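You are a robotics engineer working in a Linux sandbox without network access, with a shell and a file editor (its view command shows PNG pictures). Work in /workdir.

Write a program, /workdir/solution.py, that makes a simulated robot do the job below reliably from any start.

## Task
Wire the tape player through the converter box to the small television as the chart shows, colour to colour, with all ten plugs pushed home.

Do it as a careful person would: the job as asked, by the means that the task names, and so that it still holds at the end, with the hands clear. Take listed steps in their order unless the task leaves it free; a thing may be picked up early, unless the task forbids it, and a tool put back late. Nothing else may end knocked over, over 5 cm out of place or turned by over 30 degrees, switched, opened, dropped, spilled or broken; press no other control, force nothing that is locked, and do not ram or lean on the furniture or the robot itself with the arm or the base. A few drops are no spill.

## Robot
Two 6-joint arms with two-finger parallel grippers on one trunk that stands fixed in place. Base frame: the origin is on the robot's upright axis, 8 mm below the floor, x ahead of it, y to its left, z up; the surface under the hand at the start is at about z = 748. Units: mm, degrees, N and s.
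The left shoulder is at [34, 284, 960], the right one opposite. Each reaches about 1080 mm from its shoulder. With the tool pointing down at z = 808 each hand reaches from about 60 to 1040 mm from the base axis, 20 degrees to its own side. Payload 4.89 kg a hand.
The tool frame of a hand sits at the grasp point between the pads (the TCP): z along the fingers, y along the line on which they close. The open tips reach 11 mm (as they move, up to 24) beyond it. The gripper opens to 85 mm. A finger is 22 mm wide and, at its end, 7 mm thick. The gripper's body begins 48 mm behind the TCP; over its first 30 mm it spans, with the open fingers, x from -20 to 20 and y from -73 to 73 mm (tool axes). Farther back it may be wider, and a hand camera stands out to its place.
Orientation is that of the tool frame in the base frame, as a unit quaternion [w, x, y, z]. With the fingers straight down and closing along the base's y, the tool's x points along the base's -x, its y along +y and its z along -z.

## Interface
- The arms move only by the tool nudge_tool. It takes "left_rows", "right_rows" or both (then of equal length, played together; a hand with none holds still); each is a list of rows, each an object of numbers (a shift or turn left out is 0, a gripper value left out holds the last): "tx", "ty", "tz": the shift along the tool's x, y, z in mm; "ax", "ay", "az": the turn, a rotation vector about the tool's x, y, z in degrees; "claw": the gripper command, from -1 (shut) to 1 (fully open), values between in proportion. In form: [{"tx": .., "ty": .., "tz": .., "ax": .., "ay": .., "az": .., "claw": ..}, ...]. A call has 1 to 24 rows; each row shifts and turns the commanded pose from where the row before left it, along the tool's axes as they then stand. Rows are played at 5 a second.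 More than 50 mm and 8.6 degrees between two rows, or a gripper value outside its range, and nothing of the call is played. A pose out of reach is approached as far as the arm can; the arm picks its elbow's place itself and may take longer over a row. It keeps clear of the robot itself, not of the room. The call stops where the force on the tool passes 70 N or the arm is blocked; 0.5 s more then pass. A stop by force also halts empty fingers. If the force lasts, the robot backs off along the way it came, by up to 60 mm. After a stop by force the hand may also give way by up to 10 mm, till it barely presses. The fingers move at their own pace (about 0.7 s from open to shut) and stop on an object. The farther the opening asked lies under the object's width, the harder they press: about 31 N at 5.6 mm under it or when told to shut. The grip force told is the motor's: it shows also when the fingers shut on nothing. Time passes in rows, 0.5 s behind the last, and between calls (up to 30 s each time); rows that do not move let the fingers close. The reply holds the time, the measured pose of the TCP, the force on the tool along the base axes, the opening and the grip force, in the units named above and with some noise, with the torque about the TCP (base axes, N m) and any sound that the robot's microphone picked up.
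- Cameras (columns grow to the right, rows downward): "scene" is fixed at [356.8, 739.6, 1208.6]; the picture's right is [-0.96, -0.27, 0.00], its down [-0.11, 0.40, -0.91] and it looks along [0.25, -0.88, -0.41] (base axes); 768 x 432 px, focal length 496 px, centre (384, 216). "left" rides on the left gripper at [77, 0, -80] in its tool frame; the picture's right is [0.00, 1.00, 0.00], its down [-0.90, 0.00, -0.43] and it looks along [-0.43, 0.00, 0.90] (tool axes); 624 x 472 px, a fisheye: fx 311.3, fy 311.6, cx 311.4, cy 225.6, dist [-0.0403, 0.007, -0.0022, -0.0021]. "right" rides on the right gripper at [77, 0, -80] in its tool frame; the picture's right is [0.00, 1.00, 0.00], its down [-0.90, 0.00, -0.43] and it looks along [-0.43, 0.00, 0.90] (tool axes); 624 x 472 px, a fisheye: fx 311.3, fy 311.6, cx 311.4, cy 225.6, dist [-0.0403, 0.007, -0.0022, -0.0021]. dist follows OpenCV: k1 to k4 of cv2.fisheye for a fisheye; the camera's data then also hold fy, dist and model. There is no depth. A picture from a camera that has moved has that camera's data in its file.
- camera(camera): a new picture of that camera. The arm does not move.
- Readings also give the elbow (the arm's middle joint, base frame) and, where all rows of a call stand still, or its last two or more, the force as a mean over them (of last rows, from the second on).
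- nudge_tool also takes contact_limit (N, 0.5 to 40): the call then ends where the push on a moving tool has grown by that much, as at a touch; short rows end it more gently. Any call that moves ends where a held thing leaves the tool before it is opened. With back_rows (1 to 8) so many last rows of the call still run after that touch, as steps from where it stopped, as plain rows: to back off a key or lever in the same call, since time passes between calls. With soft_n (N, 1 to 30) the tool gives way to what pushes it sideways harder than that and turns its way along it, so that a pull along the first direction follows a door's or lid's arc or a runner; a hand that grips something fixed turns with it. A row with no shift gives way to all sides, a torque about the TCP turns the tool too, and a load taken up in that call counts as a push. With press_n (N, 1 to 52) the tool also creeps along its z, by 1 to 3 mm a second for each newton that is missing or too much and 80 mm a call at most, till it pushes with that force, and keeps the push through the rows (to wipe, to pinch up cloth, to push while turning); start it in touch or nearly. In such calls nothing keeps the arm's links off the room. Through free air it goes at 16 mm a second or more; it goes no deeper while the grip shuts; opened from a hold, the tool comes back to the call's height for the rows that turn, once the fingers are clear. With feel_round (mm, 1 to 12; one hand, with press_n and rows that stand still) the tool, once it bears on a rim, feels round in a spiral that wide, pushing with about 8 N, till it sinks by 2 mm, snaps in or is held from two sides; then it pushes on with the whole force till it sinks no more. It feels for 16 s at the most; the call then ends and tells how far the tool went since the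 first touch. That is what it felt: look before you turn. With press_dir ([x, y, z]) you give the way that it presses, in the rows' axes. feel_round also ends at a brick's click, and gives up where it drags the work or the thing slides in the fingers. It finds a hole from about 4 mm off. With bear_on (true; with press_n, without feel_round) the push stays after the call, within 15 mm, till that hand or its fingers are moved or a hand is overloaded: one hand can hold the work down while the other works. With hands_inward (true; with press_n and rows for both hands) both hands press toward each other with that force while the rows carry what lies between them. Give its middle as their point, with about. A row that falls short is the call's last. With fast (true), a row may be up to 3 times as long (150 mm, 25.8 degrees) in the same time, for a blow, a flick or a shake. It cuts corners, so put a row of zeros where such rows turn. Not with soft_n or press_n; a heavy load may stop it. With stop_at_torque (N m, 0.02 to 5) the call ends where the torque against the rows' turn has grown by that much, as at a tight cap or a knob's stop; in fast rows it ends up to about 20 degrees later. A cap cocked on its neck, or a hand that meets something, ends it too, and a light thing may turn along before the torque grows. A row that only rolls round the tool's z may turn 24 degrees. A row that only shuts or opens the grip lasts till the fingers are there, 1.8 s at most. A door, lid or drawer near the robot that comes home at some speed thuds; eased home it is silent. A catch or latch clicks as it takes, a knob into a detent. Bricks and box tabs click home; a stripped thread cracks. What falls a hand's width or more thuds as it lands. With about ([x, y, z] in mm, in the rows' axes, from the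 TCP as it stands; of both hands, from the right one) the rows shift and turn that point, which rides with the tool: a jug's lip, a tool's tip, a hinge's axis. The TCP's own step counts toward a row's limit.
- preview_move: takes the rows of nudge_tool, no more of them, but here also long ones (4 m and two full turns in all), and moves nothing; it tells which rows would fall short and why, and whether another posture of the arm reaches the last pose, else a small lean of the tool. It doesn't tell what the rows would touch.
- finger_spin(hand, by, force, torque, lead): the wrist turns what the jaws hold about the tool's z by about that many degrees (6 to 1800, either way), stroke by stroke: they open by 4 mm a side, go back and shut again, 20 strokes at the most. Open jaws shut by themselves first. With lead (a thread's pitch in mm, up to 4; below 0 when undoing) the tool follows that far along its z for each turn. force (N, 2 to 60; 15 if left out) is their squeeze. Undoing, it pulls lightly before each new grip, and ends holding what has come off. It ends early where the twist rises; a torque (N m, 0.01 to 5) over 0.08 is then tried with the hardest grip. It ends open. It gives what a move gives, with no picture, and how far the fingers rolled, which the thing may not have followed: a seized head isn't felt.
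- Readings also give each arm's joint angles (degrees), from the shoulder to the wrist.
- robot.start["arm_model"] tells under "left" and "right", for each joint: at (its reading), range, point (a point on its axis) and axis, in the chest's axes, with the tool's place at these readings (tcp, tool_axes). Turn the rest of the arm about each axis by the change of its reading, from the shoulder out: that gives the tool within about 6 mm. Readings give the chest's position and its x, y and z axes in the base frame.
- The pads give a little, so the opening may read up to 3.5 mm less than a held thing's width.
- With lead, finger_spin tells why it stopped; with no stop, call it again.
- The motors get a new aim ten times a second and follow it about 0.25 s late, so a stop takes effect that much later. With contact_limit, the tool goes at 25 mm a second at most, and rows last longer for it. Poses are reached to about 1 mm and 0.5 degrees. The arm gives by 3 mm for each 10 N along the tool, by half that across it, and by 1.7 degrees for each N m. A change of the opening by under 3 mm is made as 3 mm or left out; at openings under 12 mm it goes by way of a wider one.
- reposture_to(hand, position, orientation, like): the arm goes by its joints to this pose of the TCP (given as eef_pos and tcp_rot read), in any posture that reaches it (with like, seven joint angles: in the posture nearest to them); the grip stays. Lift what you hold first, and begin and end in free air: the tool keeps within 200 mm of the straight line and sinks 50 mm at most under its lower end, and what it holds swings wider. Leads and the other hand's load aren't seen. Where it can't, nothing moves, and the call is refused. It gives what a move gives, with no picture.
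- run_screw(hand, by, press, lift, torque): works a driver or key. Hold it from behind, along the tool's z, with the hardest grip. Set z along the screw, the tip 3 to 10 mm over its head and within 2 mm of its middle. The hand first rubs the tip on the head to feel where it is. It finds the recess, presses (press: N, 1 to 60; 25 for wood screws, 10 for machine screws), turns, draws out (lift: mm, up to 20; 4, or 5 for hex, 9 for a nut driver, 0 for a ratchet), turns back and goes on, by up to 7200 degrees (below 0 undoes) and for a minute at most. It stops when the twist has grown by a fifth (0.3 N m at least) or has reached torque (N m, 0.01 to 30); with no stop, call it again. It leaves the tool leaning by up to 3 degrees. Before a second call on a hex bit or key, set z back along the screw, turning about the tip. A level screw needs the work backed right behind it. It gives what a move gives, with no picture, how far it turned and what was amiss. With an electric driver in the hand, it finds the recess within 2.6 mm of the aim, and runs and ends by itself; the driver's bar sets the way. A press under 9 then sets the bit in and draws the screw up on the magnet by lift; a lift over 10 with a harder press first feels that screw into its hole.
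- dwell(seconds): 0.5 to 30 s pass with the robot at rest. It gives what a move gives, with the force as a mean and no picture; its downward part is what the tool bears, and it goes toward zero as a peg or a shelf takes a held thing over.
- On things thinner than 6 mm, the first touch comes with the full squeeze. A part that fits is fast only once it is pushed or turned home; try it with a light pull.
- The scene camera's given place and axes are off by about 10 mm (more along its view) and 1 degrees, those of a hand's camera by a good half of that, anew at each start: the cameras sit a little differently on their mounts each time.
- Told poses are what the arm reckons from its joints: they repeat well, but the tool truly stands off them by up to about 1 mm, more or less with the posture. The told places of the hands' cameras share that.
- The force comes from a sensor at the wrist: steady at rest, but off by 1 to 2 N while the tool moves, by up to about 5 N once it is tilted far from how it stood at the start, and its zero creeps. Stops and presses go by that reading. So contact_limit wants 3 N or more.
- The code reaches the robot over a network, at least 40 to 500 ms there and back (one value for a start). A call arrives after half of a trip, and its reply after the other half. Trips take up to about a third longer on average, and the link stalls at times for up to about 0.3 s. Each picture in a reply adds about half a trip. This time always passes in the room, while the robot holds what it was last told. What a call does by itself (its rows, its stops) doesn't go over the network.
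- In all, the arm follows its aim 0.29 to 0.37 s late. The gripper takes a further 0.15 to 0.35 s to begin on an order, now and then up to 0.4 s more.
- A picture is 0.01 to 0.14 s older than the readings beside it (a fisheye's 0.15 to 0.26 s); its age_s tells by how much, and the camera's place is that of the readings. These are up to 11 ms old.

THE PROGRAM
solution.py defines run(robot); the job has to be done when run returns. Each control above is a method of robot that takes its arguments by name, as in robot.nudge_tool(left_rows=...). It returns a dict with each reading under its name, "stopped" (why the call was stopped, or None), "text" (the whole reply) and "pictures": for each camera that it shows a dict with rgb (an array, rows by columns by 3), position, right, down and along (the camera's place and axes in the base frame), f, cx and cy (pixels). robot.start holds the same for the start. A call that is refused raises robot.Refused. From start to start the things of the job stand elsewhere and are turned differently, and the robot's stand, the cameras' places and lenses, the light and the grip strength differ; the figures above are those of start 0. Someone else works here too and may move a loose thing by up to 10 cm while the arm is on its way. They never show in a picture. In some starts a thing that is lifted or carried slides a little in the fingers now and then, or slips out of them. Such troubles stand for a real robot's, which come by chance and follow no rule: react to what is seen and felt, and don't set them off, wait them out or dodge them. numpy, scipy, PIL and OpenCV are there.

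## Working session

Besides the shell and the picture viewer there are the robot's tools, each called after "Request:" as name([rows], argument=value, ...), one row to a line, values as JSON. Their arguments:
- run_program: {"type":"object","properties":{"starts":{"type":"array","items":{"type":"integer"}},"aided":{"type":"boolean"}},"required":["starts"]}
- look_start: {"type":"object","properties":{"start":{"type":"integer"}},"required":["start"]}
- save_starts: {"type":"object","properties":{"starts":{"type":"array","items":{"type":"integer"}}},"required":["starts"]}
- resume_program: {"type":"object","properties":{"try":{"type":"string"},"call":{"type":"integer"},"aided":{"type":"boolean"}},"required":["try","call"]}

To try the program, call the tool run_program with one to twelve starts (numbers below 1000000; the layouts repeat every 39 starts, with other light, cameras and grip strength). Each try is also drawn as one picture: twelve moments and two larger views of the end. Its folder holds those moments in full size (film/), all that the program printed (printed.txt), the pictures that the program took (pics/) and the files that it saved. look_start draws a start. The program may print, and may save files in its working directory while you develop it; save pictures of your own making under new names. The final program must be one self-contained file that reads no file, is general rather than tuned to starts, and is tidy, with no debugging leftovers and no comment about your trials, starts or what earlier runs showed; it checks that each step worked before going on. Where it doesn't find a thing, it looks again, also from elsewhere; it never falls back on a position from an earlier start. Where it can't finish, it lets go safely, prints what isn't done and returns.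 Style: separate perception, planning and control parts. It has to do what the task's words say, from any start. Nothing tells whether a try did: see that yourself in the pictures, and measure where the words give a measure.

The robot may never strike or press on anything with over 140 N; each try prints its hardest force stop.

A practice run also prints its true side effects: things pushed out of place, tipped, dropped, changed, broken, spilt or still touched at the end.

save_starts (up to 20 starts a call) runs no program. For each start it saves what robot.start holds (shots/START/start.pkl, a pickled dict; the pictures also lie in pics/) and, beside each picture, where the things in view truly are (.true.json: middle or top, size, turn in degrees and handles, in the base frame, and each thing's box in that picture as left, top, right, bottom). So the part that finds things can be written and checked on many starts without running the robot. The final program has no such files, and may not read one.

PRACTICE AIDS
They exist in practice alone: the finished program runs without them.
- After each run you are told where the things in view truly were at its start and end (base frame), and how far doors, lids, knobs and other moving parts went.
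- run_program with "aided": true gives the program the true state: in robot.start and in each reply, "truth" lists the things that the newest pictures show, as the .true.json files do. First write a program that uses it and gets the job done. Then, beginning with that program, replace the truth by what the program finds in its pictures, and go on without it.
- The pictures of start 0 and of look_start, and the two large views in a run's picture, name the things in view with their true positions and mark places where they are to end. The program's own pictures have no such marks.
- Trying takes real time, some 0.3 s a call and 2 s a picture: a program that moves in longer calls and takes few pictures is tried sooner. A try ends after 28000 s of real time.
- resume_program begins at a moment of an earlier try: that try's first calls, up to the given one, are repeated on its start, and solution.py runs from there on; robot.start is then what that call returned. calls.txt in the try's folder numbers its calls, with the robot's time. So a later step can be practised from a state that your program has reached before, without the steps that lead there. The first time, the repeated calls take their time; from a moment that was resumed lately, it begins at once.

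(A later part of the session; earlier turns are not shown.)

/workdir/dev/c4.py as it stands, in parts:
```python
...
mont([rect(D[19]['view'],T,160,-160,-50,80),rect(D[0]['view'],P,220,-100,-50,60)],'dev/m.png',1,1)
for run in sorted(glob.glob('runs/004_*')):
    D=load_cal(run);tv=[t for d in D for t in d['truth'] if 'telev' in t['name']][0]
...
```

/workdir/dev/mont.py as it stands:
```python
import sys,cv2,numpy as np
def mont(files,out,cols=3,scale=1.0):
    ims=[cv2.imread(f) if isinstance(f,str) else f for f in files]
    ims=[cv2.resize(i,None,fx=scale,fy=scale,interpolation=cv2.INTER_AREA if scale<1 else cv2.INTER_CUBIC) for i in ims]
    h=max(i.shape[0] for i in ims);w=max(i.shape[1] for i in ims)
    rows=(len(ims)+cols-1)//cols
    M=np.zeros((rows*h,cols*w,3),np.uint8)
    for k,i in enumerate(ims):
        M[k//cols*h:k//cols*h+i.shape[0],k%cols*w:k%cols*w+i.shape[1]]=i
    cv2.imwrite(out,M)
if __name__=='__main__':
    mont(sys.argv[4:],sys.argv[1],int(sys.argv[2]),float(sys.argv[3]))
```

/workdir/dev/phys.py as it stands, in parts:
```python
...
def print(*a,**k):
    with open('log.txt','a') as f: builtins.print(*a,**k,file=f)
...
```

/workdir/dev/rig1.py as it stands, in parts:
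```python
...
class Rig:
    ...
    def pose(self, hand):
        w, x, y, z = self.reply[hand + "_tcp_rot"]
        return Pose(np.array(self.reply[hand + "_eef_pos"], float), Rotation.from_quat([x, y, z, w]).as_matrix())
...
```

View /workdir/dev/m.png

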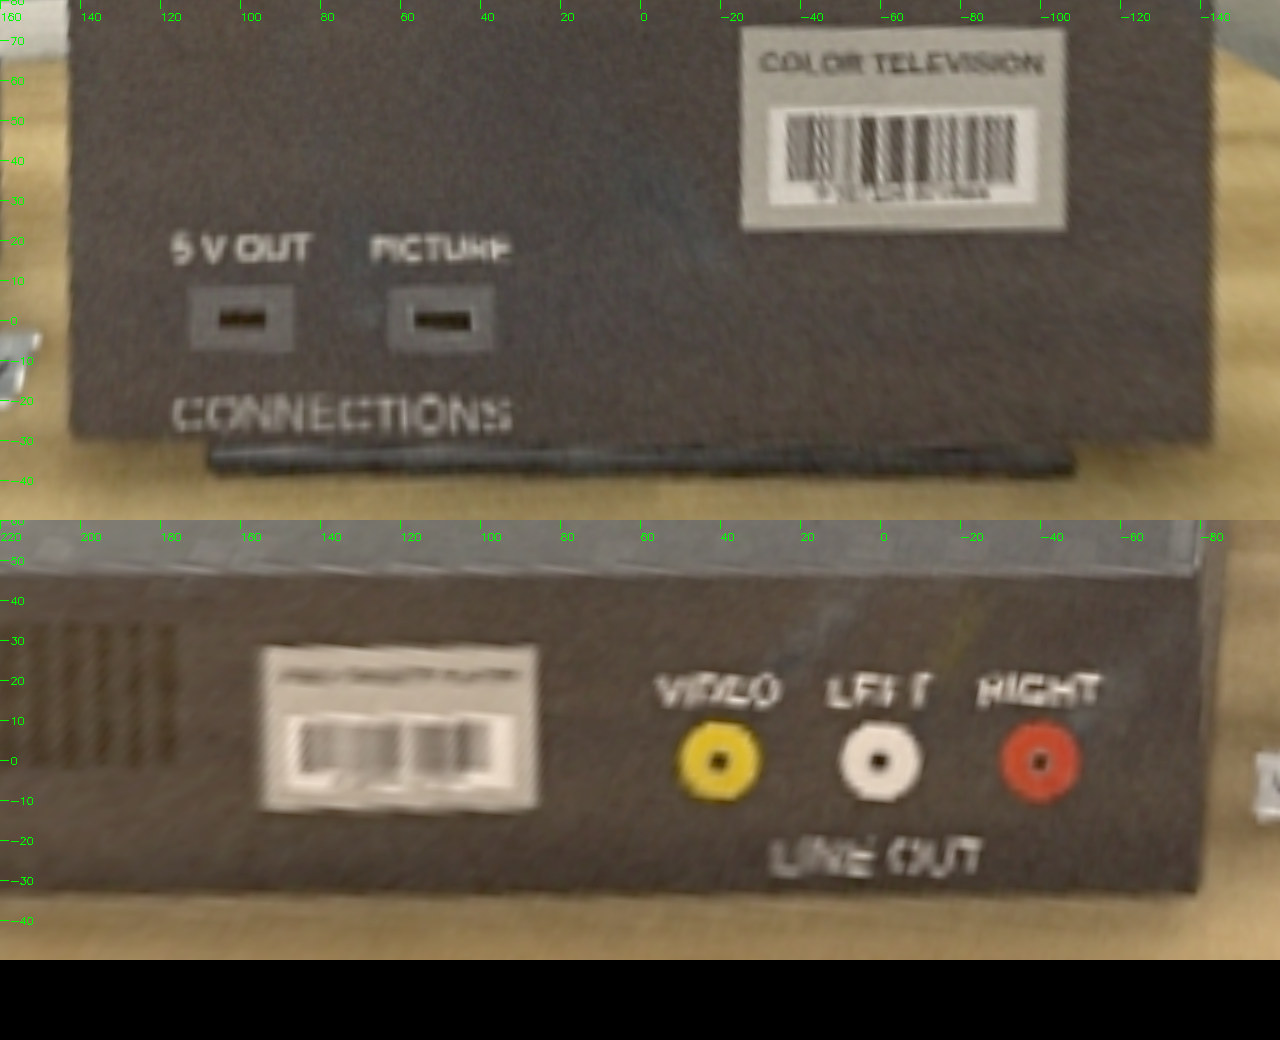

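```bash
cd /workdir && cat > src/a_geometry.py <<'EOF'
"""Wires the tape player through the converter box to the television.

Parts: geometry, the things of the job, perception, planning, control, and the job itself.
Lengths are in mm, angles in degrees, forces in N.
"""
import itertools
from dataclasses import dataclass, field, replace
from functools import cached_property, lru_cache

import cv2
import numpy as np
from scipy.optimize import least_squares, minimize
from scipy.spatial import cKDTree
from scipy.spatial.transform import Rotation

# ====================================================================== geometry

HANDS = ("left", "right")
OTHER = {"left": "right", "right": "left"}
UP = np.array([0.0, 0.0, 1.0])


def unit(v):
    return v / np.linalg.norm(v, axis=-1, keepdims=True)


def ramp(value, zero, one):
    return np.clip((value - zero) / (one - zero), 0, 1)


def grid(*axes):
    return np.stack(np.meshgrid(*axes, indexing="ij"), -1).astype(float)


def cloud(*axes):
    return grid(*axes).reshape(-1, len(axes))


def turn(vector):
    """Rotation matrix of a rotation vector."""
    return Rotation.from_rotvec(vector, degrees=True).as_matrix()


def rotvec(matrix):
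    return Rotation.from_matrix(matrix).as_rotvec(degrees=True)


def heading(yaw, pitch=0.0, roll=0.0):
    """Axes whose x points along yaw, is raised by pitch, and is rolled about itself."""
    return Rotation.from_euler("ZYX", [yaw, -pitch, roll], degrees=True).as_matrix()


def yaw_of(v):
    return float(np.degrees(np.arctan2(v[1], v[0])))


def wrap(angle):
    return (angle + 180.0) % 360.0 - 180.0


def tool_axes(yaw, tilt, roll=0.0):
    """Fingers down and leaning forward by tilt along yaw, with the camera behind them."""
    return heading(yaw, 0.0, roll) @ heading(0.0, tilt) @ np.diag([-1.0, 1.0, -1.0])


@dataclass(frozen=True, eq=False)
class Pose:
    p: np.ndarray
    R: np.ndarray

    def __matmul__(self, other):
        return Pose(self.at(other.p), self.R @ other.R)

    def inv(self):
        return Pose(-self.p @ self.R, self.R.T)

    def at(self, local):
        return np.asarray(local, float) @ self.R.T + self.p

    def local(self, points):
        return (np.asarray(points, float) - self.p) @ self.R

    def shifted(self, by):
        """Moved along the base's axes."""
        return Pose(self.p + by, self.R)

    def moved(self, x=0.0, y=0.0, z=0.0, ax=0.0, ay=0.0, az=0.0):
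        """Moved along, and turned about, its own axes."""
        return self @ Pose(np.array([x, y, z], float), turn([ax, ay, az]))

    def raised_to(self, z):
        return self.shifted(UP * (z - self.p[2]))

    def levelled(self):
        return Pose(self.p, heading(self.yaw))

    @property
    def yaw(self):
        return yaw_of(self.R[:, 0])

    @property
    def pitch(self):
        return float(np.degrees(np.arcsin(self.R[2, 0])))


def lookup(image, pixels):
    """The image's values at any array of pixel positions; zero outside it."""
    flat = np.asarray(pixels, np.float32).reshape(-1, 2)
    rows = np.pad(flat, ((0, 256 - len(flat) % 256), (0, 0))).reshape(-1, 256, 2)
    values = cv2.remap(image, rows, None, cv2.INTER_LINEAR).reshape(-1, *image.shape[2:])
    return values[:len(flat)].reshape(np.shape(pixels)[:-1] + image.shape[2:])


def blur(image, sigma):
    return cv2.GaussianBlur(image.astype(np.float32), (0, 0), sigma)


EOF
cat > src/b_things.py <<'EOF'
# ====================================================================== the things of the job

SOCKET_HEIGHT = 42.0    # over the table
PLUG_HEIGHT = 12.0
CORD = 4.0              # thickness
BOOT = 10.0             # length of the sleeve between a plug's body and its cord
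FINGER_TIP = 24.0       # how far nearly shut fingers reach beyond the TCP
FINGER_WIDTH = 22.0
FINGER_THICKNESS = 7.0
FULL_OPENING = 85.0


def cone(x0, x1, d0, d1=None):
    angle = np.radians(np.arange(0, 360, 30))
    return np.concatenate([np.c_[np.full(12, x), d / 2 * np.cos(angle), d / 2 * np.sin(angle)]
                           for x, d in ((x0, d0), (x1, d1 or d0))])


def brick(x0, x1, width, height):
    return cloud([x0, x1], [-width / 2, width / 2], [-height / 2, height / 2])


@dataclass(frozen=True, eq=False)
class Kind:
    """A kind of plug. Its frame sits in the middle of its body, with x toward its nose."""
    name: str
    width: float
    rear: float     # from the middle to the body's rear end
    nose: float     # from the middle to the tip
    home: float     # how deep the tip is in the socket when the plug is home
    body: np.ndarray
    metal: tuple

    @property
    def flat(self):
        return self.width > PLUG_HEIGHT

    @property
    def tail(self):
        return self.rear + BOOT

    @cached_property
    def parts(self):
        """Corners of its convex parts, with a stub of cord."""
        return (self.body, *self.metal, cone(-self.tail, -self.rear, 6.0, 8.5),
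                cone(-self.tail - 8, -self.tail, CORD))


PHONO = Kind("phono", 12, 13, 29, 14.2, cone(-13, 13, 12.6), (cone(13, 19, 8.3), cone(19, 29, 3.2)))
BARREL = Kind("barrel", 12, 13, 25, 9.7, cone(-13, 13, 12.6), (cone(13, 25, 5.3),))
HDMI = Kind("hdmi", 21, 14, 23, 9.0, brick(-14, 14, 21, 12), (brick(14, 23, 14, 4.5),))
USB = Kind("usb", 17, 14, 23, 9.0, brick(-14, 14, 17, 12), (brick(14, 23, 12, 4.5),))


@dataclass(frozen=True, eq=False)
class Device:
    """Its frame sits on the face at the sockets' height, with x into the device and y to the left."""
    name: str
    low: tuple      # opposite corners of its case
    high: tuple
    marks: tuple    # lettering and labels on the face: y from, y to, z from, z to, brightness
    loose: bool


PLAYER = Device("player", (0, -80, -42), (240, 280, 48), (
    (86, 154, -12, 28, 0.9), (25, 56, 13.5, 21, 0.6), (-13, 13, 13.5, 21, 0.6),
    (-55, -24, 13.5, 21, 0.6), (-26, 27, -28, -20, 0.45)), True)
CONVERTER = Device("converter", (0, -168, -42), (110, 62, 28), (), False)
TELEVISION = Device("television", (0, -143, -42), (56, 143, 156), (
    (-106, -25, 22.5, 73, 0.8), (83, 117.5, 14.5, 21, 0.6), (33, 67.5, 14.5, 21, 0.6),
    (33, 117.5, -28, -19.5, 0.45)), True)


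@dataclass(frozen=True, eq=False)
class Socket:
    device: Device
    y: float
    colour: str     # of the lead that belongs in it
    kind: Kind

    def __str__(self):
        return f"{self.colour} plug in the {self.device.name}"


# The chart: each lead with its left and its right socket, in the order in which they are wired.
LEADS = (
    (Socket(PLAYER, -40, "red", PHONO), Socket(CONVERTER, 40, "red", PHONO)),
    (Socket(CONVERTER, -95, "black", HDMI), Socket(TELEVISION, 50, "black", HDMI)),
    (Socket(CONVERTER, -145, "grey", BARREL), Socket(TELEVISION, 100, "grey", USB)),
    (Socket(PLAYER, 40, "yellow", PHONO), Socket(CONVERTER, -40, "yellow", PHONO)),
    (Socket(PLAYER, 0, "white", PHONO), Socket(CONVERTER, 0, "white", PHONO)),
)
SOCKETS = tuple(itertools.chain(*LEADS))


@dataclass
class Desk:
    """The work place as one hand's camera has measured it."""
    faces: dict = field(default_factory=dict)
    neutral: np.ndarray = None      # the hue that this camera gives to colourless things

    @property
    def table(self):
        return self.faces[CONVERTER].p[2] - SOCKET_HEIGHT

    def mouth(self, socket):
        return self.faces[socket.device].moved(y=socket.y)

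    def room(self, points):
        """How far each point is from the nearest device."""
        gaps = []
        for device, face in self.faces.items():
            q = face.local(points)
            gaps.append(np.linalg.norm(q - np.clip(q, device.low, device.high), axis=-1))
        return np.min(gaps, axis=0)


@dataclass(frozen=True, eq=False)
class Plug:
    colour: str
    kind: Kind
    pose: Pose
    score: float = 0.0


EOF
cat > src/c_view.py <<'EOF'
# ====================================================================== perception: pictures


@dataclass(frozen=True, eq=False)
class View:
    """A picture of a hand's fisheye camera."""
    rgb: np.ndarray
    told: Pose      # the camera's pose as the robot reports it
    pose: Pose      # the same, corrected for the way it sits on its mount
    tool: Pose
    opening: float
    focal: np.ndarray
    centre: np.ndarray
    dist: np.ndarray

    def stretch(self, angle):
        a = angle * angle
        return 1 + a * (self.dist[0] + a * (self.dist[1] + a * (self.dist[2] + a * self.dist[3])))

    def project(self, points):
        q = self.pose.local(points)
        radius = np.hypot(q[..., 0], q[..., 1]) + 1e-9
        angle = np.minimum(np.arctan2(radius, q[..., 2]), 1.4)
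        return q[..., :2] * (angle * self.stretch(angle) / radius)[..., None] * self.focal + self.centre

    def rays(self, pixels):
        m = (np.asarray(pixels, float) - self.centre) / self.focal
        bent = np.linalg.norm(m, axis=-1, keepdims=True) + 1e-9
        angle = bent
        for _ in range(6):
            angle = np.minimum(bent / self.stretch(angle), 1.4)
        return np.concatenate([m * np.sin(angle) / bent, np.cos(angle)], -1) @ self.pose.R.T

    def on_level(self, pixels, z):
        rays = self.rays(pixels)
        return self.pose.p + rays * (z - self.pose.p[2]) / np.minimum(rays[..., 2:], -1e-3)

    def sample(self, image, points):
        return lookup(image, self.project(points))

    def covered(self, parts, margin=0):
        """Mask of the pixels that show these convex parts."""
        mask = np.zeros(self.rgb.shape[:2], np.uint8)
        for part in parts:
            cv2.fillConvexPoly(mask, cv2.convexHull(self.project(part).round().astype(np.int32)), 1)
        return cv2.dilate(mask, np.ones((2 * margin + 1,) * 2, np.uint8)) > 0

    @cached_property
    def pixels(self):
        return grid(*map(np.arange, self.rgb.shape[:2]))[..., ::-1]

    @cached_property
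    def sight(self):
        return self.rays(self.pixels).astype(np.float32)

    def shows_box(self, frame, low, high):
        """Mask of the pixels whose line of sight meets a box."""
        inverse = 1 / (self.sight @ frame.R.astype(np.float32) + np.float32(1e-9))
        a, b = ((corner - frame.local(self.pose.p)).astype(np.float32) * inverse for corner in (low, high))
        near, far = np.moveaxis(np.minimum(a, b), -1, 0), np.moveaxis(np.maximum(a, b), -1, 0)
        return np.maximum.reduce([*near]).clip(0) < np.minimum.reduce([*far])

    @cached_property
    def clear(self):
        """1 where the picture shows the room; 0 on the gripper and outside the lens's circle."""
        half = self.opening / 2
        tip = FINGER_TIP - 13 * (self.opening / FULL_OPENING) ** 2
        hidden = np.linalg.norm(self.pixels - self.centre, axis=-1) > 0.97 * self.focal[0]
        hidden |= self.shows_box(self.tool, (-22, -76, -150), (22, 76, -46))
        for side in (-1, 1):
            hidden |= self.shows_box(self.tool, (-12, side * (half - 0.8), -50), (12, side * (half + 9), tip + 1))
            hidden |= self.shows_box(self.tool, (-10, side * half, -50), (10, side * (half + 17), tip - 1))
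            hidden |= self.shows_box(self.tool, (-21, side * half, -50), (21, side * 76, tip - 36))
        return (~hidden).astype(np.float32)

    @cached_property
    def relief(self):
        """Brightness in red, in which every socket and mark stands out from its case."""
        return np.log(self.rgb[..., 0].astype(np.float32) + 20)


EOF
cat > src/d_devices.py <<'EOF'
# ====================================================================== perception: devices

FINE = 0.25     # mm for each pixel of a drawn face


def hue(rgb):
    """Logarithms of red over green and of blue over green."""
    log = np.log(np.asarray(rgb, np.float32) + 3)
    return log[..., ::2] - log[..., 1:2]


def discs(view):
    """Pixel positions of round red, white and yellow spots."""
    red = blur(view.rgb[..., 0], 0.8)
    found = {"red": [], "white": [], "yellow": []}
    for level in (45, 55, 70, 90, 115, 150):
        contours, _ = cv2.findContours((red > level).astype(np.uint8), cv2.RETR_LIST, cv2.CHAIN_APPROX_NONE)
        for contour in contours:
            area = cv2.contourArea(contour)
            if not 25 < area < 2500:
                continue
            middle, (a, b), _ = cv2.fitEllipse(contour)
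            if not 0.9 < area / (np.pi * a * b / 4 + 1e-6) < 1.1 or b > 3 * a:
                continue
            r, g, b = np.median(lookup(view.rgb, middle + 0.7 * (contour[:, 0] - middle)), axis=0) + 1.0
            colour = "red" if g < 0.55 * r else "yellow" if b < 0.55 * g else "white"
            if r >= level and all(np.hypot(*(other - middle)) > 3 for other in found[colour]):
                found[colour].append(np.array(middle))
    return found


def rough_faces(view):
    """The faces of the converter and the player, from their rows of three coloured sockets."""
    spots, best = discs(view), {}
    for trio in itertools.product(spots["red"], spots["white"], spots["yellow"]):
        rays = view.rays(trio)
        if rays[:, 2].max() > -0.1:
            continue
        level = rays / -rays[:, 2:]
        red, white, yellow = view.pose.p + level * 80 / (np.linalg.norm(level[0] - level[2]) + 1e-6)
        error = np.linalg.norm((red + yellow) / 2 - white)
        device, left = (CONVERTER, red - yellow) if red[1] > yellow[1] else (PLAYER, yellow - red)
        yaw = yaw_of(left) - 90
        if abs(yaw) < 35 and 735 < white[2] < 835 and error < best.get(device, (5.0,))[0]:
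            best[device] = (error, Pose(white, heading(yaw)))
    return {device: face for device, (_, face) in best.items()}


def face_points(y, z):
    """Points of a face as an image: rows along y, columns along z."""
    return grid([0], y, z)[0]


def socket_look(kind, y, z):
    """Brightness of a socket at these offsets from its middle."""
    radius = np.hypot(y, z)
    if kind is PHONO:
        return 1.0 * (radius < 9.5) * (radius > 2.1)
    hole = radius < 3.0 if kind is BARREL else (abs(y) < kind.metal[0][:, 1].max() + 0.2) & (abs(z) < 2.5)
    return 0.3 * ((abs(y) < 13) & (abs(z) < 8)) - 0.9 * hole


@lru_cache
def face_look(device, pitch):
    """Points and brightness of the part of a face that bears its sockets and marks."""
    marks = np.array(device.marks)
    points = face_points(np.arange(marks[:, 0].min() - 12, marks[:, 1].max() + 12, FINE),
                         np.arange(-28, marks[:, 3].max() + 10, FINE))
    y, z = points[..., 1], points[..., 2]
    image = sum(value * ((y0 < y) & (y < y1) & (z0 < z) & (z < z1)) for y0, y1, z0, z1, value in marks)
    image += sum(socket_look(s.kind, y - s.y, z) for s in SOCKETS if s.device is device)
    skip = round(pitch / FINE)
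    return points[::skip, ::skip], detail(blur(image, skip / 2)[::skip, ::skip], pitch)


def detail(image, pitch):
    return blur(image, 1.0 / pitch) - blur(image, 6.0 / pitch)


def face_detail(view, face, points, pitch):
    pixels = view.project(face.at(points))
    return detail(lookup(view.relief, pixels), pitch) * (blur(lookup(view.clear, pixels), 4 / pitch) > 0.95)


def search_face(view, device, guess, span):
    """The best match of a device's face within span of a guess: its quality and pose."""
    pitch = 2.5
    points, look = face_look(device, pitch)
    extra = round(span / pitch)
    strip = face_points(points[0, 0, 1] + pitch * np.arange(-extra, len(points) + extra), points[0, :, 2])
    best = (-1.0, guess)
    for x, yaw in cloud(np.arange(-span, span + 1, 5), np.arange(-25, 26, 5)):
        face = guess.moved(x=x, az=yaw)
        match = cv2.matchTemplate(face_detail(view, face, strip, pitch), look, cv2.TM_CCOEFF)[:, 0]
        if match.max() > best[0]:
            best = (match.max(), face.moved(y=pitch * (match.argmax() - extra)))
    return refine_face([view], device, best[1])


def refine_face(views, device, guess):
    points, look = face_look(device, 1.0)

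    def mismatch(step):
        face = guess.moved(step[0], step[1], az=step[2])
        seen = [face_detail(view, face, points, 1.0) for view in views]
        return -np.mean([np.sum(s * look) / (np.linalg.norm(s) * np.linalg.norm(look) + 1e-6) for s in seen])

    fit = minimize(mismatch, np.zeros(3), method="Nelder-Mead",
                   options=dict(initial_simplex=2 * np.eye(4, 3), xatol=0.05, fatol=1e-4))
    return -fit.fun, guess.moved(fit.x[0], fit.x[1], az=fit.x[2])


def socket_pixel(view, mouth, kind, span=6.0):
    """Where the picture shows an empty socket that is expected near mouth; None if it shows none."""
    def offsets(margin):
        y, z = (12, 12) if kind is PHONO else (16, 11)
        return face_points(*(np.arange(-half - margin, half + margin + FINE / 2, FINE) for half in (y, z)))

    pixels = view.project(mouth.at(offsets(span)))
    if view.sample(view.clear, mouth.at(offsets(0))).mean() < 0.98:
        return None
    look = blur(socket_look(kind, offsets(0)[..., 1], offsets(0)[..., 2]), 0.6 / FINE)
    match = cv2.matchTemplate(lookup(view.relief, pixels), look, cv2.TM_CCOEFF_NORMED)
    if match.max() < (0.85 if kind is PHONO else 0.6):
        return None
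    peak = np.maximum(match - match.max() + 0.03, 0)
    y, z = np.tensordot(peak, grid(*map(np.arange, peak.shape))) / peak.sum() * FINE - span
    return view.project(mouth.at([0, y, z]))


def calibrate(views):
    """How the camera sits on its mount, and the desk, from many views of the coloured sockets.

    Returns None unless the views settle both.
    """
    guess, sightings = {}, []
    for view in views:
        for device, face in rough_faces(view).items():
            guess.setdefault(device, []).append([*face.p, face.yaw])
            for socket in SOCKETS:
                if socket.device is device and socket.kind is PHONO:
                    pixel = socket_pixel(view, face.moved(y=socket.y), PHONO)
                    if pixel is not None:
                        sightings.append((view, socket, pixel))
    if min(sum(s.device is device for _, s, _ in sightings) for device in (CONVERTER, PLAYER)) < 10:
        return None

    def desk_of(x):
        return Desk({CONVERTER: Pose(x[6:9], heading(x[9])), PLAYER: Pose(x[10:13], heading(x[13]))})

    def corrected(x):
        return {view: replace(view, pose=view.told.moved(*x[:6])) for view in views}

    def misfit(x):
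        desk, fixed = desk_of(x), corrected(x)
        errors = [fixed[view].project(desk.mouth(socket).p) - pixel for view, socket, pixel in sightings]
        return np.concatenate([*errors, x[:3] / 25, x[3:6] / 3])

    start = np.r_[np.zeros(6), np.median(guess[CONVERTER], axis=0), np.median(guess[PLAYER], axis=0)]
    fit = least_squares(misfit, start, loss="soft_l1", f_scale=0.3)
    if np.median(abs(fit.fun)) > 0.4:
        return None
    desk, fixed = desk_of(fit.x), corrected(fit.x)
    white = [fixed[view].sample(view.rgb, desk.mouth(socket).at(cone(0, 0, 13)))
             for view, socket, _ in sightings if socket.colour == "white"]
    desk.neutral = hue(np.median(np.concatenate(white), axis=0)) + np.float32([-0.05, 0.06])
    return fit.x[:6], desk


def pinpoint(views, mouth, kind):
    """The mouth of an empty socket, placed by the views that show it; None if there is none."""
    sightings = [(view, socket_pixel(view, mouth, kind)) for view in views]
    sightings = [(view, pixel) for view, pixel in sightings if pixel is not None]
    if not sightings:
        return None

    def misfit(step):
        errors = [view.project(mouth.at(step)) - pixel for view, pixel in sightings]
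        return np.concatenate([*errors, step * (0.05, 0.05, 2.0)])

    return mouth.moved(*least_squares(misfit, np.zeros(3)).x)


EOF
cat > dev/env.py <<'EOF'
import glob as _g
for _f in sorted(_g.glob('/workdir/src/*.py')): exec(compile(open(_f).read(),_f,'exec'))
import pickle,glob,sys,time,os
sys.path.insert(0,'/workdir/dev')
from mont import mont
np.set_printoptions(precision=2,suppress=True,linewidth=200)
cal4=pickle.load(open('/workdir/dev/cal4.pkl','rb'))
def mkview(d): return View(d['rgb'],Pose(*d['told']),Pose(*d['pose']),Pose(*d['tool']),d['opening'],np.array([311.3,311.6]),np.array([311.4,225.6]),np.array([-0.0403,0.007,-0.0022,-0.0021]))
def load(path):
    out=[]
    with open(path+'/views.pkl','rb') as f:
        while True:
            try: d=pickle.load(f)
            except EOFError: break
            if 'png' in d: d['rgb']=cv2.imdecode(d['png'],1)
            d['view']=mkview(d)
            if d.get('faces'): d['desk']=Desk({k:Pose(*d['faces'][k.name]) for k in (CONVERTER,PLAYER,TELEVISION) if k.name in d['faces']},d['neutral'])
            out.append(d)
    return out
def true_tv(D,z):
    tv=[t for d in D for t in d['truth'] if 'telev' in t['name']][0]
    return Pose(np.array([*tv['centre'][:2],z]),heading(tv['yaw']+90)).moved(-70)
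def upright(rgb): return np.ascontiguousarray(rgb[::-1,::-1,::-1])
EOF
cat > dev/t5.py <<'EOF'
exec(open('dev/env.py').read())
out={}
for run in sorted(glob.glob('runs/004_*')):
    D=load(run)
    for h in HANDS:
        t=time.time();m,desk=calibrate([d['view'] for d in D if d['hand']==h and d['tag'] in('cal','survey')]);x=cal4[run,h]
        print(run[9:],h[0],'%.1fs'%(time.time()-t),m-x[:6],desk.faces[CONVERTER].p-x[6:9],desk.neutral)
        T=true_tv(D,desk.table+42)
        if h=='right':
            V={k:[replace(d['view'],pose=d['view'].told.moved(*m)) for d in D if d['tag']==k and d['hand']==h] for k in('tv','tvfar','cal')}
            t=time.time();q,F=search_face(V['tvfar'][0],TELEVISION,desk.faces[CONVERTER].moved(y=-355),110)
            print('   search %.1fs q %.2f'%(time.time()-t,q),T.local(F.p),round(F.yaw-T.yaw,1),end=' ')
            q,F=refine_face(V['tv'],TELEVISION,F);print('q %.2f'%q,T.local(F.p),round(F.yaw-T.yaw,1),end=' pin ')
            desk.faces[TELEVISION]=F
            for s in SOCKETS[2:6]:
                p=pinpoint(V['tv' if s.device is TELEVISION else 'cal'],desk.mouth(s),s.kind); print(p and desk.mouth(s).local(p.p),end='')
            print()
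        else: desk.faces[TELEVISION]=T
        out[run.split('_')[1],h]=(m,{k.name:(f.p,f.R) for k,f in desk.faces.items()},desk.neutral)
pickle.dump(out,open('dev/cal5.pkl','wb'))
EOF
python dev/t5.py
```

```text
start0 l 1.6s [-0.13  0.2   0.07  0.05  0.01  0.01] [-0.11 -0.03  0.17] [ 0.03 -0.09]
start0 r 1.7s [ 0.15  0.23 -0.03  0.05 -0.04  0.01] [-0.07  0.01  0.14] [-0.06 -0.09]
   search 1.1s q 0.86 [-0.1   0.54  0.  ] 0.3 q 0.75 [-0.02  0.16  0.  ] 0.2 pin [-0.12  0.11 -0.02][-0.43 -0.33  0.01][-0.09  0.15  0.06][-0.19 -0.47 -0.05]
start16 l 1.3s [-0.03 -0.1  -0.   -0.03  0.02 -0.  ] [-0.05  0.02  0.03] [-0.   -0.11]
start16 r 1.3s [ 0.21 -0.28 -0.19 -0.06 -0.06  0.03] [-0.14 -0.02  0.04] [ 0.03 -0.06]
   search 1.0s q 0.85 [0.75 0.54 0.  ] 0.5 q 0.71 [0.86 0.66 0.  ] 0.4 pin [-0.32  0.19  0.06][-0.55 -0.24  0.13][-0.23  0.15  0.03][-0.41 -0.25  0.06]
start19 l 1.3s [-0.16  0.56  0.07  0.13  0.03 -0.03] [ 0.02 -0.04  0.2 ] [ 0.14 -0.1 ]
start19 r 1.3s [-0.52 -0.15 -0.05 -0.02  0.12  0.01] [-0.14 -0.06  0.01] [ 0.09 -0.08]
   search 1.0s q 0.84 [0.18 1.57 0.  ] -0.1 q 0.72 [0.19 1.38 0.  ] -0.2 pin [-0.22  0.22  0.11][-0.64 -0.26  0.17][0.03 0.13 0.04][-0.48 -0.37  0.11]
start25 l 1.1s [-0.33  0.29  0.03  0.07  0.09 -0.01] [0.02 0.05 0.13] [ 0.02 -0.01]
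start25 r 1.0s [-0.94  0.02  0.09  0.    0.18 -0.04] [-0.1  -0.33  0.06] [-0.02 -0.06]
   search 1.0s q 0.84 [-0.19 -0.    0.  ] 0.4 q 0.67 [ 0.68 -0.53  0.  ] 0.2 pin [-0.04  0.16 -0.04][-0.53 -0.11  0.05][ 0.01  0.13 -0.02][-0.27 -0.22 -0.03]
start26 l 1.2s [-0.25  0.29  0.12  0.06  0.07 -0.02] [0.07 0.05 0.09] [ 0.02 -0.06]
start26 r 1.3s [-0.02 -0.16  0.02 -0.03  0.01 -0.01] [-0.09  0.06 -0.01] [ 0.08 -0.03]
   search 1.0s q 0.85 [-0.04  0.76  0.  ] 0.1 q 0.68 [0.27 0.79 0.  ] -0.1 pin [-0.32  0.29  0.11][-0.54 -0.36  0.08][-0.04  0.2   0.02][-0.32 -0.36  0.05]
start3 l 1.2s [-0.45  0.23  0.05  0.06  0.1   0.01] [-0.02 -0.05  0.09] [0.04 0.01]
start3 r 1.1s [-0.32  0.05 -0.06  0.01  0.08 -0.04] [-0.15  0.01  0.11] [-0.03  0.02]
   search 0.8s q 0.86 [ 0.21 -0.53  0.  ] 0.1 q 0.73 [-0.09 -0.66  0.  ] 0.0 pin [-0.08  0.16 -0.14][-0.78 -0.5   0.21][ 0.09  0.49 -0.22][-0.75 -0.74  0.24]
start31 l 1.2s [-0.23  0.04 -0.02  0.01  0.06  0.  ] [ 0.03 -0.06 -0.  ] [ 0.04 -0.12]
start31 r 0.9s [-0.92 -0.13 -0.14  0.01  0.27  0.05] [-0.39  0.    0.04] [ 0.06 -0.11]
   search 0.9s q 0.86 [-0.93  0.44  0.  ] 0.2 q 0.69 [-0.5   0.49  0.  ] 0.3 pin [-0.31  0.16  0.03][-0.44 -0.23  0.06][-0.2   0.01  0.01][-0.17 -0.35 -0.01]
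start32 l 1.2s [-0.24  0.14 -0.01  0.03  0.06 -0.01] [-0.04 -0.04  0.08] [ 0.08 -0.04]
start32 r 1.1s [ 0.25  0.08 -0.04  0.02 -0.04  0.  ] [-0.08  0.11  0.04] [-0.01 -0.08]
   search 0.8s q 0.79 [-1.08  0.41  0.  ] 0.4 q 0.72 [-0.02 -0.16  0.  ] 0.4 pin [-0.21  0.11  0.01][-0.32 -0.3   0.01][-0.02  0.04 -0.03][-0.21 -0.2  -0.02]
start36 l 1.3s [-0.24 -0.01  0.06  0.    0.06  0.  ] [ 0.02 -0.01 -0.05] [-0.   -0.02]
start36 r 1.2s [ 0.18 -0.06 -0.08 -0.01 -0.06  0.02] [-0.15 -0.02  0.07] [-0.01 -0.05]
   search 0.9s q 0.86 [-0.39  0.55  0.  ] 0.1 q 0.76 [-0.21  0.59  0.  ] -0.0 pin [-0.24  0.14  0.01][-0.47 -0.19  0.09][-0.18  0.16  0.04][-0.39 -0.18  0.06]
start37 l 1.2s [-0.43 -0.09 -0.06 -0.02  0.1  -0.  ] [ 0.02 -0.06  0.  ] [ 0.08 -0.06]
start37 r 1.0s [ 0.42  0.2  -0.29  0.05 -0.1   0.02] [-0.15  0.08  0.14] [ 0.06 -0.05]
   search 0.8s q 0.83 [0.43 0.31 0.  ] 0.5 q 0.70 [0.61 0.17 0.  ] 0.6 pin [-0.33  0.35  0.18][-0.62 -0.24  0.08][-0.14  0.23  0.13][-0.24 -0.61 -0.  ]
start5 l 1.2s [-0.02 -0.11  0.06 -0.02  0.01  0.01] [-0.14  0.02  0.01] [ 0.07 -0.08]
start5 r 1.1s [-0.07  0.23  0.03  0.05  0.03 -0.01] [-0.05  0.05  0.08] [-0.01 -0.06]
   search 1.0s q 0.84 [ 0.34 -0.25  0.  ] -0.0 q 0.70 [0.18 0.22 0.  ] -0.3 pin [-0.35  0.05  0.12][-0.53 -0.28  0.1 ][-0.27 -0.01  0.14][-0.33 -0.07 -0.  ]
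start6 l 1.3s [-0.1  -0.2   0.12 -0.04  0.03 -0.  ] [-0.01  0.02 -0.05] [0.05 0.01]
start6 r 1.2s [ 0.19  0.72 -0.08  0.17 -0.05  0.  ] [-0.11  0.02  0.27] [ 0.09 -0.04]
   search 0.8s q 0.79 [-0.43  1.4   0.  ] -0.3 q 0.72 [-0.17  1.09  0.  ] -0.3 pin [-0.24  0.29  0.  ][-0.3  -0.34 -0.06][-0.13  0.36 -0.03][-0.1  -0.48 -0.04]
```

```bash
cd /workdir && cat > src/e_leads.py <<'EOF'
# ====================================================================== perception: leads

SHADES = {"red": 0, "yellow": 1, "black": 2, "grey": 3, "white": 3}


@dataclass(frozen=True, eq=False)
class Tints:
    """How much each pixel of a view looks like each shade of lead rather than like the table."""
    view: View
    known: np.ndarray       # 1 where neither the gripper nor a device fills the pixel
    shades: np.ndarray
    light: np.ndarray       # logarithm of the brightness over that of the table around it

    def sample(self, points):
        """The shades at these points; nan where the view can't tell."""
        pixels = self.view.project(points)
        return np.where(lookup(self.known, pixels)[..., None] > 0.9, lookup(self.shades, pixels), np.nan)


def local_mean(image, weight, fallback):
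    small = [blur(cv2.resize(a.astype(np.float32), None, fx=0.25, fy=0.25, interpolation=cv2.INTER_AREA), 4)
             for a in (image * weight[..., None], weight)]
    mean = (small[0] + 1e-3 * fallback) / (small[1][..., None] + 1e-3)
    return cv2.resize(mean, image.shape[1::-1])


def shade_maps(rgb, table, neutral):
    tone, table_tone = hue(rgb), hue(table)
    shift, to_neutral = tone - table_tone, neutral - table_tone
    dark, light, _ = np.moveaxis(np.log((rgb + 3) / (table + 3)), -1, 0)
    plain = np.sum(shift * to_neutral, -1) / np.maximum(np.sum(to_neutral ** 2, -1), 0.04)
    red = ramp(shift[..., 0], 0.12, 0.6)
    rest = ramp(shift[..., 0], 0.3, 0.1)
    yellow = ramp(0.6 * np.minimum(light, 0.1) - shift[..., 1], 0.08, 0.45) * rest
    black = np.maximum(ramp(dark, -0.35, -0.8) * ramp(plain, -0.2, 0.2),
                       ramp(plain, 0.2, 0.8) * ramp(dark, -0.1, -0.4)) * rest
    pale = ramp(plain * (1 + ramp(light, 0.0, 0.5)), 0.2, 0.8) * ramp(light, -0.75, -0.35)
    return np.dstack([red, yellow, black, pale]).astype(np.float32), light


def tints_of(view, desk):
    rgb = blur(view.rgb, 0.7)
    known = (view.clear > 0) & (view.sight[..., 2] < -0.2)
    for device, face in desk.faces.items():
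        known &= ~view.shows_box(face, np.subtract(device.low, 2), np.add(device.high, 2))
    ground = desk.faces[CONVERTER].local(view.on_level(view.pixels[::4, ::4], desk.table))
    ahead = cv2.resize(-ground[..., 0], known.shape[::-1])
    known &= ahead > -90
    middle = known & (ahead > 0) & (ahead < 240)
    table = np.median(rgb[middle if middle.sum() > 5000 else view.clear > 0], axis=0)
    bare = known & (np.linalg.norm(hue(rgb) - hue(table), axis=-1) < 0.5 * np.linalg.norm(hue(table) - desk.neutral))
    bare = cv2.erode(bare.astype(np.uint8), np.ones((5, 5), np.uint8))
    shades, light = shade_maps(rgb, local_mean(rgb, bare, table), desk.neutral)
    return Tints(view, known.astype(np.float32), shades, light)


def agreed(tints, points):
    """The shades on which all views that see these points agree."""
    return np.fmin.reduce([t.sample(points) for t in tints])


def plug_candidates(tints, colour, kind, middle, span):
    """Plugs that seem to lie level within span (x, y) of middle, the likeliest first."""
    ground = middle + grid(np.arange(-span[0], span[0]), np.arange(-span[1], span[1]), [0])[:, :, 0]
    shades = np.nan_to_num(agreed(tints, ground), nan=0.15)
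    own = shades[..., SHADES[colour]]
    own = np.maximum(own, 0.4 * shades.max(-1))
    spots = 2 * np.argwhere(cv2.blur(own, (9, 9))[::2, ::2] - 0.6 * cv2.blur(own, (61, 61))[::2, ::2] > 0.4)
    if not len(spots):
        return []
    half = kind.width / 2
    zones = ((1.0, cloud(np.linspace(-11, 11, 6), np.linspace(2.5 - half, half - 2.5, 3))),
             (-0.6, cloud(np.linspace(-10, 10, 4), [-half - 5, half + 5])),
             (-0.4, cloud(-kind.tail + np.array([3, -3]), [-8, 8])),
             (0.4, cloud(-kind.tail - np.linspace(-4, 20, 7), [0])),
             (-0.4, cloud(kind.nose + np.linspace(5, 20, 4), [-2, 2])))
    yaws = np.arange(-180, 180, 7.5)
    turns = np.array([heading(yaw)[:2, :2].T for yaw in yaws])
    scores = sum(weight * lookup(own, (spots[:, None, None] + zone @ turns)[..., ::-1]).mean(-1)
                 for weight, zone in zones)
    found = []
    for i in np.argsort(-scores.max(1)):
        place = ground[tuple(spots[i])]
        if scores[i].max() > 0.55 and all(np.linalg.norm(p.pose.local(place) / (2.5, 1, 1)) > 10 for p in found):
            found.append(Plug(colour, kind, Pose(place, heading(yaws[scores[i].argmax()])), scores[i].max()))
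    return found


def silhouette(view, parts, pixels):
    """How much of each of these pixels the convex parts cover."""
    outside = []
    for part in parts:
        corners = view.project(part)
        corners = corners[cv2.convexHull(corners.astype(np.float32), returnPoints=False)[:, 0]]
        normals = unit((np.roll(corners, -1, 0) - corners)[:, ::-1] * (1, -1))
        outside.append((normals @ pixels.T - np.sum(normals * corners, 1)[:, None]).max(0))
    return 0.5 - 0.5 * np.tanh(np.min(outside, axis=0) / 1.3)


def fit_plug(plug, tints, frames, freedom):
    """Fits the plug's outline to the views, each of which sees it at frame @ pose.

    freedom says how far it may be off along and about its axes. The score tells how well it fits.
    """
    patches = []
    for t, frame in zip(tints, frames):
        placed = frame @ plug.pose
        scale = t.view.focal[0] / np.linalg.norm(placed.p - t.view.pose.p)
        area = t.view.covered(map(placed.at, plug.kind.parts[:-1]), round(6 * scale)) & (t.known > 0)
        metal = t.view.covered(map(placed.at, plug.kind.metal), round(3 * scale))[area]
        shades = t.shades[area]
        plain = shades[:, 2:].max(1)
        own = np.maximum(shades[:, SHADES[plug.colour]], plain * (metal | (plug.colour == "grey")))
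        patches.append((t.view, frame, t.view.pixels[area], own, ramp(shades.max(1) - own, 0.6, 0.2)))

    def misfit(step):
        pose = plug.pose.moved(*step)
        return np.concatenate([weight * (silhouette(view, map((frame @ pose).at, plug.kind.parts), pixels) - own)
                               for view, frame, pixels, own, weight in patches] + [2 * step / freedom])

    fit = least_squares(misfit, np.zeros(6), x_scale=freedom, xtol=1e-3, ftol=1e-3, max_nfev=25)
    pose = plug.pose.moved(*fit.x)
    size = sum(np.sum(weight * silhouette(view, map((frame @ pose).at, plug.kind.parts), pixels))
               for view, frame, pixels, _, weight in patches)
    return replace(plug, pose=pose, score=(size - 2 * fit.cost) / (size + 30))


def lying_plug(tints, guess):
    """The plug near a guess, placed by several views; None if it isn't there."""
    base = [Pose(np.zeros(3), np.eye(3))] * len(tints)
    freedom = np.array([6, 6, 4, 20 if guess.kind.flat else 0.1, 15, 20])
    found = plug_candidates(tints, guess.colour, guess.kind, guess.pose.p, (80, 80))
    for plug in sorted(found, key=lambda p: np.linalg.norm(p.pose.p - guess.pose.p) / 100 - p.score)[:2]:
        plug = fit_plug(fit_plug(plug, tints, base, freedom), tints, base, freedom)
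        if plug.score > 0.6 and np.linalg.norm(plug.pose.p - guess.pose.p) < 40:
            return plug
    return None


EOF
cat >> dev/env.py <<'EOF'
def load_old(run):
    D=load(run); cal5=pickle.load(open('/workdir/dev/cal5.pkl','rb'))
    for d in D:
        m,f,n=cal5[run.split('_')[1],d['hand']]
        d['view']=replace(d['view'],pose=d['view'].told.moved(*m))
        d['desk']=Desk({k:Pose(*f[k.name]) for k in (CONVERTER,PLAYER,TELEVISION)},n)
    return D
def true_plugs(truth):
    out=[]
    for t in truth or []:
        if 'plug' in t['name'] and 'size' in t:
            k={(12,52):PHONO,(12,48):BARREL,(21,47):HDMI,(17,47):USB}[round(t['size'][0]),round(t['size'][2])]
            out.append(Plug(t['name'].split()[0],k,Pose(np.array(t['centre'],float),heading(t['yaw']+90,t['tilt']-90)).moved((k.tail-k.nose)/2)))
    return out
def draw_plug(im,view,plug,col=(0,255,0),k=1,off=(0,0)):
    for part in plug.kind.parts[:-1]:
        c=cv2.convexHull((((view.project(plug.pose.at(part))-off+0.5)*k-0.5)*16).round().astype(np.int32))
        cv2.polylines(im,[c],True,col,1,cv2.LINE_AA,4)
def shade_img(t):
    im=t.shades@np.array([[255,0,0],[200,200,0],[0,60,255],[0,200,120]])
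    return (np.clip(im,0,255)*(0.25+0.75*t.known[...,None])+40*(1-t.known[...,None])).astype(np.uint8)
EOF
cat > dev/t6.py <<'EOF'
exec(open('dev/env.py').read())
ims=[]
for run,i in [('runs/006_start26',1),('runs/006_start26',13),('runs/006_start16',24),('runs/006_start6',12),('runs/006_start6',26),('runs/004_start3',22)]:
    d=load_old(run)[i];t0=time.time();t=tints_of(d['view'],d['desk']);print(time.time()-t0)
    rgb=d['rgb'].copy(); e=cv2.Canny((t.known*255).astype(np.uint8),50,100)>0; rgb[e]=(0,255,0)
    ims+=[upright(rgb),upright(shade_img(t))]
mont(ims,'dev/m.png',4,0.8)
EOF
python dev/t6.py
```

```text
0.2596585750579834
0.21375083923339844
0.19325661659240723
0.14461135864257812
0.15220284461975098
0.17454218864440918
```

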